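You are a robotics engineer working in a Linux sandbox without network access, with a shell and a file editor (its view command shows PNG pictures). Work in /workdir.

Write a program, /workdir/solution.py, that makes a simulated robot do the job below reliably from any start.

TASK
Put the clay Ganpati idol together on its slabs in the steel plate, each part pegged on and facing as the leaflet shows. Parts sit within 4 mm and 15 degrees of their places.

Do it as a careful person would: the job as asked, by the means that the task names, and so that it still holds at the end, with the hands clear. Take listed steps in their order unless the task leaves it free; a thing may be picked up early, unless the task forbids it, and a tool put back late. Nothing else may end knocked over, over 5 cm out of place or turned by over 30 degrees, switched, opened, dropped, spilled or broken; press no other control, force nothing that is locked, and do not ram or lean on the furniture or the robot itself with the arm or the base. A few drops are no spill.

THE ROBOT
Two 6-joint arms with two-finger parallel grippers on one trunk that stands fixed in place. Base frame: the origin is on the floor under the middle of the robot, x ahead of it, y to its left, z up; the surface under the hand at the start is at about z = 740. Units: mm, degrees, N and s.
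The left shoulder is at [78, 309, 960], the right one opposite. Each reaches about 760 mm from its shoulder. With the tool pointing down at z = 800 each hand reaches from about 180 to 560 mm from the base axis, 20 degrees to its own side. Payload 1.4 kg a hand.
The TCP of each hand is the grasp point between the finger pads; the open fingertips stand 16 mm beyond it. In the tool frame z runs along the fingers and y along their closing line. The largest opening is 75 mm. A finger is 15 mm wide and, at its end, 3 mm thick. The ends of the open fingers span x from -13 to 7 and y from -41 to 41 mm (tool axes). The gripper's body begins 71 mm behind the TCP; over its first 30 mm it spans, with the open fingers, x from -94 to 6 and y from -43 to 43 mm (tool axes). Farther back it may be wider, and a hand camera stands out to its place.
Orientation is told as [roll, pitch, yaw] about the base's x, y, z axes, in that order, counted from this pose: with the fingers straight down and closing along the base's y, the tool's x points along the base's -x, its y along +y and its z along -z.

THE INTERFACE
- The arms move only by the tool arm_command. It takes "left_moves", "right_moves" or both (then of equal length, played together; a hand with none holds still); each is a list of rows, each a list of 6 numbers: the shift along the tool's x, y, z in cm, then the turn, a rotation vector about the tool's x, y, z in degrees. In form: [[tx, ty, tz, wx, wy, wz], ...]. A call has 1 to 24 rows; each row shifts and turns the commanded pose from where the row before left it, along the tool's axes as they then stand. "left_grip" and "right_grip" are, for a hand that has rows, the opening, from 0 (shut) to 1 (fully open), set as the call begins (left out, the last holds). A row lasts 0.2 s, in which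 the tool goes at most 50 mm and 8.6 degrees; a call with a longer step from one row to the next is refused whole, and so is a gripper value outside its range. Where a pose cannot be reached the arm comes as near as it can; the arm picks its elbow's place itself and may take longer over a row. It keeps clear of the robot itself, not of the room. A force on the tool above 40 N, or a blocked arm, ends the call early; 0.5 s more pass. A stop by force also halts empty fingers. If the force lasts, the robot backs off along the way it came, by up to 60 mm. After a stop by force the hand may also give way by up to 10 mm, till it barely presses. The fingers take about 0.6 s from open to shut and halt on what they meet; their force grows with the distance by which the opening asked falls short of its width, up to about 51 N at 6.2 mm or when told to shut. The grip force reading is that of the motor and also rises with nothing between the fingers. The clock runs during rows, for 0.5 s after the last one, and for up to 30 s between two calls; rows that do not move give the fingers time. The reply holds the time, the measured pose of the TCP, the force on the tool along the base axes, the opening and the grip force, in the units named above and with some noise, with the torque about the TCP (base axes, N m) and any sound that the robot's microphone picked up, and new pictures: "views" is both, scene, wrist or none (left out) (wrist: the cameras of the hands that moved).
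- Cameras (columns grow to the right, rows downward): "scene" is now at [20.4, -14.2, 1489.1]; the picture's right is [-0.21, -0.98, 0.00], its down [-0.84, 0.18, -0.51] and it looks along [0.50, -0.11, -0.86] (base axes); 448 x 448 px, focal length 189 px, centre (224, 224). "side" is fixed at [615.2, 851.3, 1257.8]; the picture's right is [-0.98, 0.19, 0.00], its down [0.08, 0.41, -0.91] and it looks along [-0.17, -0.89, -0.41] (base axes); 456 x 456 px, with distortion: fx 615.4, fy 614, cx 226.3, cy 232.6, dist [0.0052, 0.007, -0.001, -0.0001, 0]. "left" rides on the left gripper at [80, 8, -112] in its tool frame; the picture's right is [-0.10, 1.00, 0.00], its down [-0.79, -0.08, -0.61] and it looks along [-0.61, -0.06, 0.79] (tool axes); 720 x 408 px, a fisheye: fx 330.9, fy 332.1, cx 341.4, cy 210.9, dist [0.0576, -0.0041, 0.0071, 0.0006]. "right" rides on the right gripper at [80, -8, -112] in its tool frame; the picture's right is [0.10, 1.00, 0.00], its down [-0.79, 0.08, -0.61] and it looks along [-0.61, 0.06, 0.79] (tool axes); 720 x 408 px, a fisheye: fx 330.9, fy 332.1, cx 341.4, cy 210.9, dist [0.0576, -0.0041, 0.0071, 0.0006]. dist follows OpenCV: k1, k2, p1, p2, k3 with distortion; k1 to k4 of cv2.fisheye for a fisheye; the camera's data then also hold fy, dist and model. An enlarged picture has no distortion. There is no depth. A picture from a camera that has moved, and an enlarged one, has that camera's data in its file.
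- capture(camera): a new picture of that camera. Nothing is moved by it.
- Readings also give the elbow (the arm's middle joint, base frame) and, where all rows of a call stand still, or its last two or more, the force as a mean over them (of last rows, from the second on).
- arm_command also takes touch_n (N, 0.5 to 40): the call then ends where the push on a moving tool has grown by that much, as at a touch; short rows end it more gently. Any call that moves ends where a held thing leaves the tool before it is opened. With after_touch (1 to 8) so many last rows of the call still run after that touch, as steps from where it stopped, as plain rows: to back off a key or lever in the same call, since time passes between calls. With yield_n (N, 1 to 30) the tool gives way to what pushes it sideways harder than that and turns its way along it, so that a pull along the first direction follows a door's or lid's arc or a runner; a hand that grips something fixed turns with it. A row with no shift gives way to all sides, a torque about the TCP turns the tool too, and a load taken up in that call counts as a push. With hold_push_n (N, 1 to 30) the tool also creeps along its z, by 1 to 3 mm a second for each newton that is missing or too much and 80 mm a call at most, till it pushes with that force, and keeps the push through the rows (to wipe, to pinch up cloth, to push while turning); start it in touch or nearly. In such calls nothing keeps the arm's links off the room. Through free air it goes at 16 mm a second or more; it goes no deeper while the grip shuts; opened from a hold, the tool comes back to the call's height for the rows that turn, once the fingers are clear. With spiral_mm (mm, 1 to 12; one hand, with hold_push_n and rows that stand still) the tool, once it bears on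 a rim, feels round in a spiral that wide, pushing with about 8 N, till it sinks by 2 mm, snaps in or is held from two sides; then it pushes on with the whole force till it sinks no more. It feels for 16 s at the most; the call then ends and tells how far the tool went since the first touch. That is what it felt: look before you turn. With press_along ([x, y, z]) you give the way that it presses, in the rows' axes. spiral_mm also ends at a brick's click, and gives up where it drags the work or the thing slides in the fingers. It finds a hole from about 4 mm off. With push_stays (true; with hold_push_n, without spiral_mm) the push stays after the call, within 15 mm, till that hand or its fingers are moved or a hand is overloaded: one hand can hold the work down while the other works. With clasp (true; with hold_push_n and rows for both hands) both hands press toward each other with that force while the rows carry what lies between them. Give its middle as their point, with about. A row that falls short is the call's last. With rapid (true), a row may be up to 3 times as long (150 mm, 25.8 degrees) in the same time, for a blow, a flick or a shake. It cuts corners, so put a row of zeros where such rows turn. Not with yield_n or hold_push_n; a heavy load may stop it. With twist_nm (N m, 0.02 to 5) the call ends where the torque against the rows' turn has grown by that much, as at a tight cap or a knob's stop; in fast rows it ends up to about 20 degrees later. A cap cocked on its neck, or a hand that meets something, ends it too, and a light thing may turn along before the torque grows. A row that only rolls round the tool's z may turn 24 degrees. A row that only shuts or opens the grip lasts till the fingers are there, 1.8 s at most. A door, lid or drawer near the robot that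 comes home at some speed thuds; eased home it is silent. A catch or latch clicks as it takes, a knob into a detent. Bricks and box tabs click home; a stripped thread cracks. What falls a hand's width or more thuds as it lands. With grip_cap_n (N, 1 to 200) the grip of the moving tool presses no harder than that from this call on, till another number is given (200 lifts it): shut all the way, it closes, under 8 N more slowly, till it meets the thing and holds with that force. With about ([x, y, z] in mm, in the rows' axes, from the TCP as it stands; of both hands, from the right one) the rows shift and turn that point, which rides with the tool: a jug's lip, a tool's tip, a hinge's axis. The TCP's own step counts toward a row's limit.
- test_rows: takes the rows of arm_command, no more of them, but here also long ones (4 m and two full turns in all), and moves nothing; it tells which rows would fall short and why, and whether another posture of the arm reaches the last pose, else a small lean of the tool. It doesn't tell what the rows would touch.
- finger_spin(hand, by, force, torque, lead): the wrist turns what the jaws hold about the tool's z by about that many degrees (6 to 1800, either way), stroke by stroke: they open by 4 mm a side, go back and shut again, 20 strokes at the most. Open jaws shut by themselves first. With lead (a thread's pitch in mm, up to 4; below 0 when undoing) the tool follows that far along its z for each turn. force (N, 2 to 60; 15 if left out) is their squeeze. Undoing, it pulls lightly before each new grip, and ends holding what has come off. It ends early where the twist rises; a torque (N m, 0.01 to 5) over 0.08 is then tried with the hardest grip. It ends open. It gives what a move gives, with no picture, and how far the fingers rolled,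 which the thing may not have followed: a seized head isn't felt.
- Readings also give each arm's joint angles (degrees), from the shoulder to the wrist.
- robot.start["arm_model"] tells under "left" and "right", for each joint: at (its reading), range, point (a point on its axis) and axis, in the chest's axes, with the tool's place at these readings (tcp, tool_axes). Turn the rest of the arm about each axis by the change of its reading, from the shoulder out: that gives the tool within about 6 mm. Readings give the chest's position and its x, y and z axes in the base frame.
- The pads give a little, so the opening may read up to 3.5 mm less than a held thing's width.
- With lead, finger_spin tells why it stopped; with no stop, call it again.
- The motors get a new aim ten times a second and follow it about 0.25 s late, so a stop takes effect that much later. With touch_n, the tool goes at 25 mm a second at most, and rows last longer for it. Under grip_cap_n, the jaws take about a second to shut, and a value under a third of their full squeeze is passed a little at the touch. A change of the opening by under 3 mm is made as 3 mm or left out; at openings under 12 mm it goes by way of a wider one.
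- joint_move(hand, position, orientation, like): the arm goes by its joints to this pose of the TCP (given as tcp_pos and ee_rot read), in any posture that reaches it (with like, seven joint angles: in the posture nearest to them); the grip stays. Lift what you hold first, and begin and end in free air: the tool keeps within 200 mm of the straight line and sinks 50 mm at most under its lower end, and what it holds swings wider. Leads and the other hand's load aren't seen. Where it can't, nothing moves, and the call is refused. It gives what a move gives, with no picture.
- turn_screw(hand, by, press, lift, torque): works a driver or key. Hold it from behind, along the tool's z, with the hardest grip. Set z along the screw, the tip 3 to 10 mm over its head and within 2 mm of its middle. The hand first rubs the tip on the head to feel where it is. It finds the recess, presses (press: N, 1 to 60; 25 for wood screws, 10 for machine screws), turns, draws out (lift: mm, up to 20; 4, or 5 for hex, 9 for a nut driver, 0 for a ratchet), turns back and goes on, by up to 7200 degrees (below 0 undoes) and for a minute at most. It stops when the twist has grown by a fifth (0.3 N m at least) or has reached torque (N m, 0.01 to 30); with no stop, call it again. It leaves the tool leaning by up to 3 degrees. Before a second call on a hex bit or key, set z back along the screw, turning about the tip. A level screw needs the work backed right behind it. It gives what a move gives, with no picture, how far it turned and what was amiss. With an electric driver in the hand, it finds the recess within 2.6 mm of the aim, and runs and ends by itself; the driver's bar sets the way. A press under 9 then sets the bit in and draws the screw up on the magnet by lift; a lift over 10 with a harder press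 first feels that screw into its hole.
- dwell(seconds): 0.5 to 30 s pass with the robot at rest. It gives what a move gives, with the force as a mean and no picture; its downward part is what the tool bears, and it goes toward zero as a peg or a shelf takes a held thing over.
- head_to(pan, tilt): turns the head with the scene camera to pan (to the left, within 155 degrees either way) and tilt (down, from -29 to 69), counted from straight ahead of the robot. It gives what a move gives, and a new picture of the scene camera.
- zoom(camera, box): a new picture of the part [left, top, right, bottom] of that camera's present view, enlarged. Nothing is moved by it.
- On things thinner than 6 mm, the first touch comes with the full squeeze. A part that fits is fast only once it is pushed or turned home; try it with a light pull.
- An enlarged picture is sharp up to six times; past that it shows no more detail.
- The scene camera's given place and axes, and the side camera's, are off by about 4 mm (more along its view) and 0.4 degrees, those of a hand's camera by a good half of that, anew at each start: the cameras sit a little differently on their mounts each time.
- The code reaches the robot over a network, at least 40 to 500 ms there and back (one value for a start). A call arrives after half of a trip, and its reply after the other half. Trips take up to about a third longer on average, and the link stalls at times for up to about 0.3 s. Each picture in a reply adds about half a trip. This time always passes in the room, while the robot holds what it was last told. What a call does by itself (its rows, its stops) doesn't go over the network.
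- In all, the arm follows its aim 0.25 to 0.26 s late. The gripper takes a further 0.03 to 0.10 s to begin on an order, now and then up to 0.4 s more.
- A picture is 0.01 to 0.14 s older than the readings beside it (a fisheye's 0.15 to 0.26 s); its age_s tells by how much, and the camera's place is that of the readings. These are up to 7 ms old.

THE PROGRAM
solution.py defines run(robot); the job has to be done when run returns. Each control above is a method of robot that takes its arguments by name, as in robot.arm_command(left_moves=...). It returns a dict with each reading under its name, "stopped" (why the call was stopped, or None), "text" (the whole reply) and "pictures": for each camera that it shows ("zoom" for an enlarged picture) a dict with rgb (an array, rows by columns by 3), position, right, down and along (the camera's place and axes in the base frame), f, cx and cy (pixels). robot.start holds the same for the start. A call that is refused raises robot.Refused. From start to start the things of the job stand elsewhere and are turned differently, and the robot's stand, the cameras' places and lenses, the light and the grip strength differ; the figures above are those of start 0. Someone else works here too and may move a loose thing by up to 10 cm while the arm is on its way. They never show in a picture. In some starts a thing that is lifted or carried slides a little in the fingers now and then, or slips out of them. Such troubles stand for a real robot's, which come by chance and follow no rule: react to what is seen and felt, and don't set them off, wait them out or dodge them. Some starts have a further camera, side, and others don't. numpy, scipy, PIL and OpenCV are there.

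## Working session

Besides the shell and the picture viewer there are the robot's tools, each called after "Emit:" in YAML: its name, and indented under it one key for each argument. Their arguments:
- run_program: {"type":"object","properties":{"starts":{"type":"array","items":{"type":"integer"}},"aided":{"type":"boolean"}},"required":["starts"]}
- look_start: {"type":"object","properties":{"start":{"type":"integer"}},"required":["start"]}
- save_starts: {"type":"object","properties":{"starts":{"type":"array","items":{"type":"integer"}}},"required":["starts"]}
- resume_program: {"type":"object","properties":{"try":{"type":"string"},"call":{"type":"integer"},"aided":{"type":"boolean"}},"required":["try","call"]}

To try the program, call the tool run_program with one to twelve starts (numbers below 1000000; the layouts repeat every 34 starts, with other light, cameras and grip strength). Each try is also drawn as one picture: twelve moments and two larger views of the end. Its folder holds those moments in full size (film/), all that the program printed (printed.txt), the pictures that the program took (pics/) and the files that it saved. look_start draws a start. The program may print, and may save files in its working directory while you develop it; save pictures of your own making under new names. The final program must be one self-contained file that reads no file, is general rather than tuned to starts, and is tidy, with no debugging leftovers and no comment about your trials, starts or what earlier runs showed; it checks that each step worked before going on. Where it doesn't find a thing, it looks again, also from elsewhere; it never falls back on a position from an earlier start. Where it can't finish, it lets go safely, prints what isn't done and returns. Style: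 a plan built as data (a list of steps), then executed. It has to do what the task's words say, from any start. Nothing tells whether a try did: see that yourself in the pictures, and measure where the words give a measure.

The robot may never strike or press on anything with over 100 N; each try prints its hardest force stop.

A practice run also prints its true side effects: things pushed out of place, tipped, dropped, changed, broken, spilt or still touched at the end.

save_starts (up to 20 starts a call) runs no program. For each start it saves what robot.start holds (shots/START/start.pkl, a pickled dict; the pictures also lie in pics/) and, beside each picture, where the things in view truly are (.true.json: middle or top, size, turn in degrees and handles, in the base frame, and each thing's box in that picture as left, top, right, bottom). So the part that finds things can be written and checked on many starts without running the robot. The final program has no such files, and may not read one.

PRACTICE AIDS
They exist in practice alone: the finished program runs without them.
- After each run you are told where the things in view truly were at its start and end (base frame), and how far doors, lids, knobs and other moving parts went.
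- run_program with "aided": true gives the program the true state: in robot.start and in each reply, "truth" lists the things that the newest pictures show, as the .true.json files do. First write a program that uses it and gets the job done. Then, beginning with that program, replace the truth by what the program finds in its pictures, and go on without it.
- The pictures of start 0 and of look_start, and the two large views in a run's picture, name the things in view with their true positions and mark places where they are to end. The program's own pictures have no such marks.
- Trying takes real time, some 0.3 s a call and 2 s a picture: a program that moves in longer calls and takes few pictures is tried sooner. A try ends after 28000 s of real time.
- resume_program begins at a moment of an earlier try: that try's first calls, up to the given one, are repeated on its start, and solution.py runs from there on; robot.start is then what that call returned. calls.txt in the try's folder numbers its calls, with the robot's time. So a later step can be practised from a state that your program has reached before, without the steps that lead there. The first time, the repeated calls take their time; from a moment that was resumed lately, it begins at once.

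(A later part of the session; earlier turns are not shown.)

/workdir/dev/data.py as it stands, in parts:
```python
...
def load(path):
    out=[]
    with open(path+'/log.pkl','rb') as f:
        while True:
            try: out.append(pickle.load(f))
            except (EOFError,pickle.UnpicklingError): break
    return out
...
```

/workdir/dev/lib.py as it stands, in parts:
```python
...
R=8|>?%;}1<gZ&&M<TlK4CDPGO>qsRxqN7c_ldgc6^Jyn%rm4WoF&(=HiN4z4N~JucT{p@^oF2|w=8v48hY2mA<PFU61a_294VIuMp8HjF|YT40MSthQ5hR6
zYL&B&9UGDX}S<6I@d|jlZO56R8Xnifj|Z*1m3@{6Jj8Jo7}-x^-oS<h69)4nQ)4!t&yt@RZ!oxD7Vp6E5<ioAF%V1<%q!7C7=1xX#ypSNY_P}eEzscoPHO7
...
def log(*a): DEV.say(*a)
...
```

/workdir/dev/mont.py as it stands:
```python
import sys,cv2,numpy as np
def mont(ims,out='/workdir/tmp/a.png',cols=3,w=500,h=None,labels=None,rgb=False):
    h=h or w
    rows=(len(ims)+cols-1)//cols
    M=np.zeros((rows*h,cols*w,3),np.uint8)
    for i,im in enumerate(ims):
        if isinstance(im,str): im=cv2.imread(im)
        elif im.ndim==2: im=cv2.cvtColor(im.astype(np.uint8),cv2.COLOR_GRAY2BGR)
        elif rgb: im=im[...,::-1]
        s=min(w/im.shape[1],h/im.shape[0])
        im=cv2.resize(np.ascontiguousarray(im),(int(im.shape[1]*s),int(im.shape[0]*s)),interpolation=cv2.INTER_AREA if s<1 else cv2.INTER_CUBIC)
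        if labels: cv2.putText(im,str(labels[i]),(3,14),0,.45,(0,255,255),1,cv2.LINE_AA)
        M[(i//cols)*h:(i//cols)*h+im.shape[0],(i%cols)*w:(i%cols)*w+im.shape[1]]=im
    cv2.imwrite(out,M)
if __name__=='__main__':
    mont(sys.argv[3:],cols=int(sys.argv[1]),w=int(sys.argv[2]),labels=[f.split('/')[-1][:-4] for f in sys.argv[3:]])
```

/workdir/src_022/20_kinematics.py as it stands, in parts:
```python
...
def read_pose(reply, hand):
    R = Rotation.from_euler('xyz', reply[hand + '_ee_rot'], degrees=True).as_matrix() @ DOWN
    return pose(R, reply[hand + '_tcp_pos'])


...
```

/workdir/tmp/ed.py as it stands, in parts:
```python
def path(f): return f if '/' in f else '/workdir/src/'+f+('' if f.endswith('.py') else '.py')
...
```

```bash
cd /workdir; cat > tmp/rd2.py <<'E'
"""rd2.py run a b: rows and joints"""
import sys; sys.path.insert(0,'/workdir/dev')
from data import *
np.set_printoptions(precision=1,suppress=True,linewidth=220)
for e in load('/workdir/runs/'+sys.argv[1]):
    if int(sys.argv[2])<=e['_n']<=int(sys.argv[3]):
        if e['_name']=='creep': print('      creep',*[np.round(v,1) for v in e['v']])
        if e['_name'] in('arm_command','joint_move'):
            a=e['_args']; h='left' if 'left_moves' in a or a.get('hand')=='left' else 'right'; T=read_pose(e,h); R=np.array(a.get(h+'_moves',[[0]*6]))
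            print(e['_n'],h[0],len(R),'sum',R.sum(0)*[10,10,10,1,1,1],T[:3,3],'q',np.array(e[h+'_joint angles']),np.array(e[h+'_ft_force']),e.get('text','')[:0])
E
python tmp/rd2.py 022_start117 400 430; cat src/20_kinematics.py
```

```text
400 r 22 sum [-430.2 -518.1 -195.7    0.8  -10.5   11.4] [  23.  -524.3 1013.7] q [-99.4  -9.2   0.  104.5  74.3  89.7  -1.1] [ 0.1 -1.7  1.1] 
402 l 8 sum [ -78.7  -20.7 -154.5   -0.4    1.    -0. ] [492.7 123.7 995.8] q [ 25.9  21.2   0.   80.1  46.4 109.8  38. ] [-0.2  0.9 -2.8] 
404 l 11 sum [ 167.8 -182.   119.7   -1.3    3.8   -2.6] [490.4 -91.3 836.4] q [ 46.4  64.6   0.   40.6  53.  117.2  61.6] [-3.1  4.5 -2. ] 
405 l 2 sum [0. 0. 0. 0. 0. 0.] [490.8 -91.  836.4] q [ 46.3  64.7   0.   40.4  53.1 117.2  61.5] [-0.5  0.7 -1. ] 
406 l 2 sum [0. 0. 0. 0. 0. 0.] [490.8 -91.1 836.4] q [ 46.3  64.7   0.   40.4  53.1 117.2  61.5] [-0.4  1.8 -1.7] 
409 r 24 sum [-316.2  412.7  399.   -77.2  -29.3 -155.8] [ 464.3 -222.1  883.8] q [ -2.8  19.1   0.  114.   22.9  41.3 -69.8] [-0.5  1.  -0.3] 
411 r 1 sum [-7.3  4.6 11.1 -1.5 -1.1 -2.4] [ 465.9 -208.7  885.3] q [ -1.2  19.2   0.  114.2  21.2  40.3 -70.5] [0.4 1.  0.5] 
413 r 3 sum [39.7  8.2 29.3  0.   0.   0. ] [ 466.4 -208.5  836.2] q [ -1.2  25.6   0.  118.3  10.9  40.3 -70.9] [-0.3 -1.2  0.9] 
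414 r 1 sum [0. 0. 0. 0. 0. 0.] [ 465.2 -208.   833.8] q [ -1.2  26.    0.  118.   11.6  40.3 -71.3] [-0.8  0.1  0.1] 
415 r 2 sum [0. 0. 0. 0. 0. 0.] [ 465.2 -207.9  833.8] q [ -1.2  26.1   0.  118.   11.6  40.3 -71.3] [-0.7  0.4 -0.5] 
416 l 2 sum [0. 0. 0. 0. 0. 0.] [490.9 -91.1 836.3] q [ 46.3  64.8   0.   40.3  53.1 117.2  61.5] [-0.1  0.5 -1.3] 
419 l 3 sum [ 1.8  2.3  0.1 -2.8  0.8  2.7] [493.5 -94.4 843.4] q [ 46.6  72.8   0.   22.5  64.4 117.9  60.9] [-1.9  2.1 -1.4] 
      creep 22.8 0.8 0.0 [-1.9  2.1 -1.4]
420 l 2 sum [ 0.4 -0.5  1.1 -0.   0.  -0.5] [479.7 -79.3 811.4] q [ 46.7  73.2   0.   28.   64.4 118.5  61.5] [-6.9  8.6 -2.1] 
      creep -7.1 22.3 -23.9 [-6.9  8.6 -2.1]
421 l 3 sum [-2.5 -1.7  1.8  0.7  0.1 -0.1] [469.8 -68.5 787.9] q [ 46.7  76.4   0.   26.3  67.3 118.6  61.6] [ 1.9 -2.   2.2] 
422 l 6 sum [0. 0. 0. 0. 0. 0.] [476.  -73.7 800.1] q [ 46.6  75.1   0.   26.4  66.3 118.6  61.6] [ 0.6 -2.4  6.1] 
423 l 1 sum [0. 0. 0. 0. 0. 0.] [476.  -73.6 800.1] q [ 46.6  75.1   0.   26.4  66.3 118.7  61.6] [ 1.4 -1.9  5.5] 
424 l 1 sum [0 0 0 0 0 0] [475.7 -73.9 800.6] q [ 46.7  74.6   0.   27.3  65.7 118.7  61.5] [-2.9  1.4  0.3] 
      creep 13.5 0.8 0.0 [-2.9  1.4  0.3]
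425 l 6 sum [-5.5 -0.1 -3.8  0.2 -0.1 -0.5] [474.7 -72.6 792.2] q [ 46.6  73.9   0.   30.7  63.3 118.7  62.1] [ 3.5 -2.9 -0.4] 
426 l 6 sum [0. 0. 0. 0. 0. 0.] [479.8 -78.3 801.4] q [ 46.7  74.8   0.   27.   64.6 118.7  62.1] [ 3.2 -2.6  1.4] 
427 l 1 sum [0. 0. 0. 0. 0. 0.] [479.8 -78.3 801.4] q [ 46.7  74.8   0.   27.   64.6 118.7  62.1] [ 2.9 -2.6  0.9] 
428 l 1 sum [0 0 0 0 0 0] [479.6 -78.8 800.9] q [ 46.7  74.7   0.   27.3  64.3 118.6  62.1] [-0.3 -0.3  0. ] 
429 l 1 sum [0. 0. 0. 0. 0. 0.] [479.5 -78.6 800.7] q [ 46.7  74.7   0.   27.3  64.3 118.6  62.1] [-1.2  0.9 -1.6] 
430 r 1 sum [0. 0. 0. 0. 0. 0.] [ 465.5 -208.3  834. ] q [ -1.2  26.    0.  118.   11.6  40.3 -71.3] [ 0.1 -0.8  0.4] 
# ======================================================================== kinematics

SHOULDER = {'left': np.array([60.0, 300.0, 960.0]), 'right': np.array([60.0, -300.0, 960.0])}
JOINTS = ((2, (0, 0, 0)), (1, (20, 0, 0)), (1, (0, 0, 264)), (1, (245, 0, 60)), (2, (74, 0, 0)), (0, (0, 0, 0)))
LIMITS = np.array([[-148, 148], [-88, 118], [2, 175], [-88, 88], [-88, 88], [-118, 118.0]])
FLANGE = pose([[0, 0, 1], [0, 1, 0], [-1, 0, 0]], (166.3, 0, -44))
DOWN = np.diag([-1.0, 1.0, -1.0])
LINK_MASSES = ((1, (0, 0, 132), 1.5), (2, (130, 0, 50), 1.0), (3, (50, 0, 20), 0.45), (4, (10, 0, 0), 0.4),
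               (5, (70, 0, 0), 0.7))
HOME_JOINTS = np.array([0, 11, 109, 60, 0, 0.0])


def link_frames(hand, q):
    """Frames of the six links and of the tool for joint angles (..., 6)."""
    q = np.radians(np.asarray(q, float) - [0, 0, 90, 0, 0, 0])
    T, frames = pose(p=SHOULDER[hand]), []
    for k, (axis, offset) in enumerate(JOINTS):
        J = pose(p=np.broadcast_to(offset, q.shape[:-1] + (3,)))
        i, j = (axis + 1) % 3, (axis + 2) % 3
        J[..., i, i] = J[..., j, j] = np.cos(q[..., k])
        J[..., j, i] = np.sin(q[..., k])
        J[..., i, j] = -J[..., j, i]
        T = T @ J
        frames.append(T)
    return frames + [T @ FLANGE]


def fk(hand, q):
    return link_frames(hand, q)[-1]


def ik(hand, T):
    """Joint angles for tool poses (..., 4, 4), and how many degrees they keep from the nearest limit."""
    R, p = T[..., :3, :3], T[..., :3, 3]
    w = p - 166.3 * R[..., 2] - 44 * R[..., 0] - SHOULDER[hand]
    q1 = np.arctan2(w[..., 1], w[..., 0])
    M = R @ FLANGE[:3, :3].T
    c, s = np.cos(q1)[..., None], np.sin(q1)[..., None]
    n0, n1, n2 = c * M[..., 0, :] + s * M[..., 1, :], c * M[..., 1, :] - s * M[..., 0, :], M[..., 2, :]
    q5 = np.arcsin(np.clip(n1[..., 0], -1, 1))
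    q6 = np.arctan2(-n1[..., 2], n1[..., 1])
    pitch = np.arctan2(-n2[..., 0], n0[..., 0])
    r = np.hypot(w[..., 0], w[..., 1]) - 20 - 74 * np.cos(pitch)
    h = w[..., 2] + 74 * np.sin(pitch)
    upper, fore = 264.0, np.hypot(245, 60)
    cos_bend = (r * r + h * h - upper ** 2 - fore ** 2) / (2 * upper * fore)
    bend = np.arccos(np.clip(cos_bend, -1, 1))
    q2 = np.arctan2(r, h) - np.arctan2(fore * np.sin(bend), upper + fore * np.cos(bend))
    q3 = bend + np.arctan2(60, 245)
    q4 = (pitch - q2 - q3 + 1.5 * np.pi) % (2 * np.pi) - np.pi
    q = np.degrees(np.stack([q1, q2, q3, q4, q5, q6], -1))
    margin = np.minimum(q - LIMITS[:, 0], LIMITS[:, 1] - q).min(-1)
    stretch = np.where(cos_bend < 1, np.degrees(bend) - 12, -12 - 100 * (cos_bend - 1))
    return q, np.minimum(margin, stretch)


def gravity(hand, q, masses):
    """The torques at the joints from masses (link, centre, kg)."""
    frames, torque = link_frames(hand, q), np.zeros(np.shape(q))
    for link, centre, mass in masses:
        for j, (axis, _) in enumerate(JOINTS[:link + 1]):
            lever = apply(frames[link], centre) - frames[j][..., :3, 3]
            torque[..., j] += 0.00981 * mass * np.cross(lever, frames[j][..., :3, axis])[..., 2]
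    return torque


def sag(hand, q):
    """How far the links hang off their motors' angles under their own weight, in degrees."""
    torque = gravity(hand, q, LINK_MASSES)
    return (torque * [0, 0.059, 0.025, 0.40, 0.50, 0] + np.tanh(torque / 0.05) * [0, 0, 0, 0.10, 0.11, 0]
            + (q - HOME_JOINTS) * [0, 0.0037, 0.0052, 0.0039, 0.0022, 0] + [0, -0.56, 0.08, 0.23, 0, 0])


def backlash(lag):
    """How far the links trail their motors, from how far the motors trail their command."""
    return np.clip(lag, -0.4, 0.4) * [-0.38, -0.07, 0, 0, 0, 0] + np.tanh(lag / 0.05) * [0, 0, 0, 0, 0.03, -0.07]


def read_pose(reply, hand):
    R = Rotation.from_euler('xyz', reply[hand + '_ee_rot'], degrees=True).as_matrix() @ DOWN
    return pose(R, reply[hand + '_tcp_pos'])


class ArmModel:
    """Where an arm truly is. Its errors: six joint zeros, a shift of the shoulder, the seat of the camera."""
    SPREAD = np.array([0.5, 0.35, 0.4, 2.4, 2.0, 2.5, 1.3, 1.3, 1.3, 0.12, 0.12, 0.12, 1.3, 1.3, 3.4])

    def __init__(self, hand, nominal_mount):
        self.hand, self.nominal_mount = hand, nominal_mount
        self.set(np.zeros(15))

    def set(self, errors):
        self.errors, self.zeros = errors, errors[:6]
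        home = fk(self.hand, [HOME_JOINTS, HOME_JOINTS + self.zeros])[:, :3, 3]
        self.shift = errors[6:9] + home[0] - home[1] + [0, 1.1 * SIDE[self.hand], 1.5]
        self.mount = self.nominal_mount @ nudge(errors[9:])

    def links(self, q):
        return [shifted(T, self.shift) for T in link_frames(self.hand, q)]

    def tool(self, q):
        """The tool's pose at true joint angles."""
        return shifted(fk(self.hand, q), self.shift)

    def motors(self, q):
        """What the motors read at true joint angles."""
        return q - self.zeros - sag(self.hand, q - self.zeros)

    def solve(self, T):
        """True joint angles for true tool poses, and the margin that the motors then keep from their limits."""
        q, margin = ik(self.hand, shifted(T, -self.shift))
        motors = q - self.zeros
        limit = np.minimum(motors - LIMITS[:, 0], LIMITS[:, 1] - motors).min(-1)
        return q, np.minimum(np.minimum(limit, motors[..., 2] - 26), margin + 2)
```

```bash
cd /workdir; python tmp/rd2.py 022_start117 1337 1354 | cut -c1-170; cat > tmp/q3.py <<'E'
import sys,glob; sys.path.insert(0,'/workdir/dev')
from data import *
np.set_printoptions(precision=1,suppress=True,linewidth=220)
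for f in sorted(glob.glob('/workdir/runs/02[02]_start*/log.pkl')):
    run=f.split('/')[3]; seq=[]; last=None
    for e in load('/workdir/runs/'+run):
        if e['_name']=='arm_command':
            a=e['_args']; h='left' if 'left_moves' in a else 'right'; last=(e['_n'],e[h+'_joint angles'][3])
        if e['_name']=='creep' and last and last[1]<31: seq.append((last[0],last[1],round(float(e['v'][1]),1)))
    if seq:
        groups=[[seq[0]]]
        for s in seq[1:]:
            if s[0]-groups[-1][-1][0]>8: groups.append([])
            groups[-1].append(s)
        for g in groups: print(run,g[0][0],' '.join('%.0f/%.1f'%s[1:] for s in g[:16]))
E
python tmp/q3.py; python -c "
import pickle; s=pickle.load(open('/workdir/shots/0/start.pkl','rb')); print([ (j['range']) for j in s['arm_model']['left']['joints']] if 'joints' in s['arm_model']['left'] else s['arm_model']['left'])"
```

```text
      creep 18.1 2.4 0.0 [-0.2 -0.4  0.2]
1338 l 4 sum [-0.7 -3.   3.9  0.3 -0.2 -0.1] [710.4 225.4 786.4] q [ 11.9  75.7   0.   37.8  24.9 120.5  38.6] [ 2.5 -1.   0.2] 
      creep 13.4 0.9 0.3 [ 2.5 -1.   0.2]
1339 l 4 sum [-0.4  0.8  5.1 -0.2 -0.2 -0.3] [711.8 227.  783.2] q [ 11.7  76.2   0.   37.5  24.5 120.5  38.5] [-2.3  0.1  0.1] 
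      creep 10.0 0.5 1.9 [-2.3  0.1  0.1]
1340 l 4 sum [0.3 0.2 4.9 0.1 0.1 0.2] [717.  229.6 780.3] q [ 11.4  78.8   0.   33.1  26.  120.3  38.3] [-1.7  0.  -0.3] 
      creep 3.6 1.6 0.6 [-1.7  0.  -0.3]
1341 l 3 sum [ 0.2  0.6  3.6 -0.   0.   0.1] [720.2 228.8 781. ] q [ 11.4  80.    0.   30.8  26.6 120.3  38.3] [-4.   0.6  0.5] 
      creep 2.8 5.1 3.4 [-4.   0.6  0.5]
1342 l 3 sum [ 0.4  1.1  2.8 -0.1  0.1  0.1] [719.5 232.3 774.3] q [ 11.   81.    0.   29.9  27.  120.1  37.9] [ 1.  -1.1  0.5] 
      creep -2.8 1.5 0.6 [ 1.  -1.1  0.5]
1343 l 1 sum [-0.3  0.1  0.  -0.1  0.  -0. ] [719.5 232.3 774.3] q [ 11.   81.    0.   29.9  27.  120.1  37.9] [ 0.8 -0.3 -0.4] 
      creep -2.7 1.5 0.7 [ 0.8 -0.3 -0.4]
1344 l 1 sum [-0.3  0.2  0.  -0.   0.   0. ] [725.4 231.4 786.4] q [ 11.   81.    0.   28.1  27.4 120.   37.9] [-5.3 -0.7  2.4] 
      creep 1.6 11.5 5.0 [-5.3 -0.7  2.4]
1345 l 11 sum [-12.5 -10.2  -6.6   1.4  -1.7  -1.1] [722.6 230.6 778.7] q [ 11.1  82.    0.   27.1  28.3 119.9  37.9] [ 0.2 -0.4  0.4] 
1346 l 3 sum [0. 0. 0. 0. 0. 0.] [724.9 231.  782.9] q [ 11.   81.4   0.   27.8  27.4 119.9  37.9] [-2.9 -0.6  0.2] 
1347 l 2 sum [0. 0. 0. 0. 0. 0.] [724.8 230.6 783. ] q [ 11.1  81.4   0.   27.9  27.4 119.9  37.9] [-0.7 -0.4  0.2] 
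      creep 8.0 0.0 0.0 [-0.5 -0.2  0.2]
1348 l 9 sum [-10.3  -3.9  -4.5   0.5  -0.9  -0.6] [723.1 230.8 788.6] q [ 11.1  80.6   0.   27.9  28.5 119.8  37.9] [-3.3  1.4 -0.2] 
      creep 2.0 1.7 -2.5 [-3.3  1.4 -0.2]
1349 l 5 sum [ 4.4  1.4  3.2 -0.2  0.1  0.2] [724.5 230.6 784.6] q [ 11.1  81.5   0.   27.3  28.1 119.9  37.9] [ 0.2  0.7 -0.2] 
      creep 6.0 0.2 3.6 [ 0.2  0.7 -0.2]
1350 l 9 sum [-9.  -2.5 -6.4  0.3 -0.1 -0.5] [720.9 230.8 783.8] q [ 11.1  80.9   0.   28.   28.9 119.8  38. ] [-2.7  0.3 -1. ] 
      creep 6.8 4.0 7.8 [-2.7  0.3 -1. ]
1351 l 5 sum [-4.   0.4 -1.2 -0.2 -0.4 -0.1] [719.8 231.7 783.7] q [ 11.   80.7   0.   28.3  29.2 119.8  38.2] [-3.3  0.6 -0.8] 
      creep 6.8 5.2 11.3 [-3.3  0.6 -0.8]
1352 l 12 sum [17.1  6.3  5.5 -0.9  1.7  1.1] [720.1 230.6 782.6] q [ 11.1  80.5   0.   29.1  28.3 119.8  38.3] [ 1.3 -0.5  0.9] 
1353 l 6 sum [-41.   -8.9 -26.7   0.8  -1.4  -0.5] [713.4 234.3 799.9] q [ 11.2  77.6   0.   30.7  30.9 120.8  37.8] [ 2.  -1.3 -1.5] 
1354 l 6 sum [0. 0. 0. 0. 0. 0.] [708.8 235.4 791.5] q [ 11.1  78.4   0.   30.1  32.2 120.8  37.7] [ 3.9 -1.3 -2.3] 
022_start103 1516 29/1.1 31/1.7
022_start117 419 22/0.8 28/22.3 26/0.8
022_start117 482 30/1.1 29/3.2 30/1.2 30/1.4 30/0.7 29/3.2 31/2.1 30/1.8 31/1.6 28/9.0 31/2.3 29/2.9 29/0.7 29/0.7 27/0.5 26/7.3
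022_start117 1341 31/5.1 30/1.5 30/1.5 28/11.5 28/0.0 28/1.7 27/0.2 28/4.0 28/5.2
022_start117 2251 25/5.3 29/6.1
{'at': [-28.32, 4.96, 0.0, 104.16, 70.59, 90.72, -28.13], 'range': [[-148.0, 173.0], [-88.0, 118.0], [0.0, 0.0], [2.0, 175.0], [-88.0, 88.0], [2.0, 178.0], [-118.0, 118.0]], 'point': [[60.0, 300.0, -40.9], [77.6, 309.5, 0.0], [77.6, 309.5, 0.0], [97.7, 320.3, 263.0], [318.8, 439.4, 239.4], [353.9, 458.4, 165.6], [319.1, 440.1, 130.1]], 'axis': [[0.0, 0.0, -1.0], [-0.4743, 0.8803, 0.0], [0.0, 0.0, 0.0], [-0.4743, 0.8803, 0.0], [-0.4743, 0.8803, 0.0], [0.8803, 0.4743, 0.005], [0.0016, -0.0134, 0.9999]], 'slides': [False, False, False, False, False, False, False], 'tcp': [274.9, 441.7, -0.8], 'tool_axes': [[-1.0, -0.0032, 0.0015], [-0.0032, 0.9999, 0.0134], [-0.0016, 0.0134, -0.9999]]}
```

```bash
cd /workdir && wc -l src/*.py && ls runs | tail -15
```

```text
   122 src/10_geometry.py
   115 src/20_kinematics.py
    91 src/30_camera.py
   174 src/40_solids.py
   128 src/42_shapes.py
    67 src/43_parts.py
    69 src/44_outlines.py
   179 src/46_fit.py
   156 src/48_survey.py
   125 src/49_recognise.py
    86 src/50_pegs.py
   248 src/52_room.py
   225 src/54_grasps.py
   216 src/60_arm.py
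   188 src/62_routes.py
   126 src/70_moving.py
   256 src/72_looking.py
   167 src/74_handling.py
   139 src/75_seating.py
   162 src/76_job.py
   418 src/99_weights.py
  3457 total
021_start72
021_start76
021_start77
021_start80
021_start83
022_start102
022_start103
022_start105
022_start108
022_start110
022_start112
022_start113
022_start116
022_start117
022_start120
```

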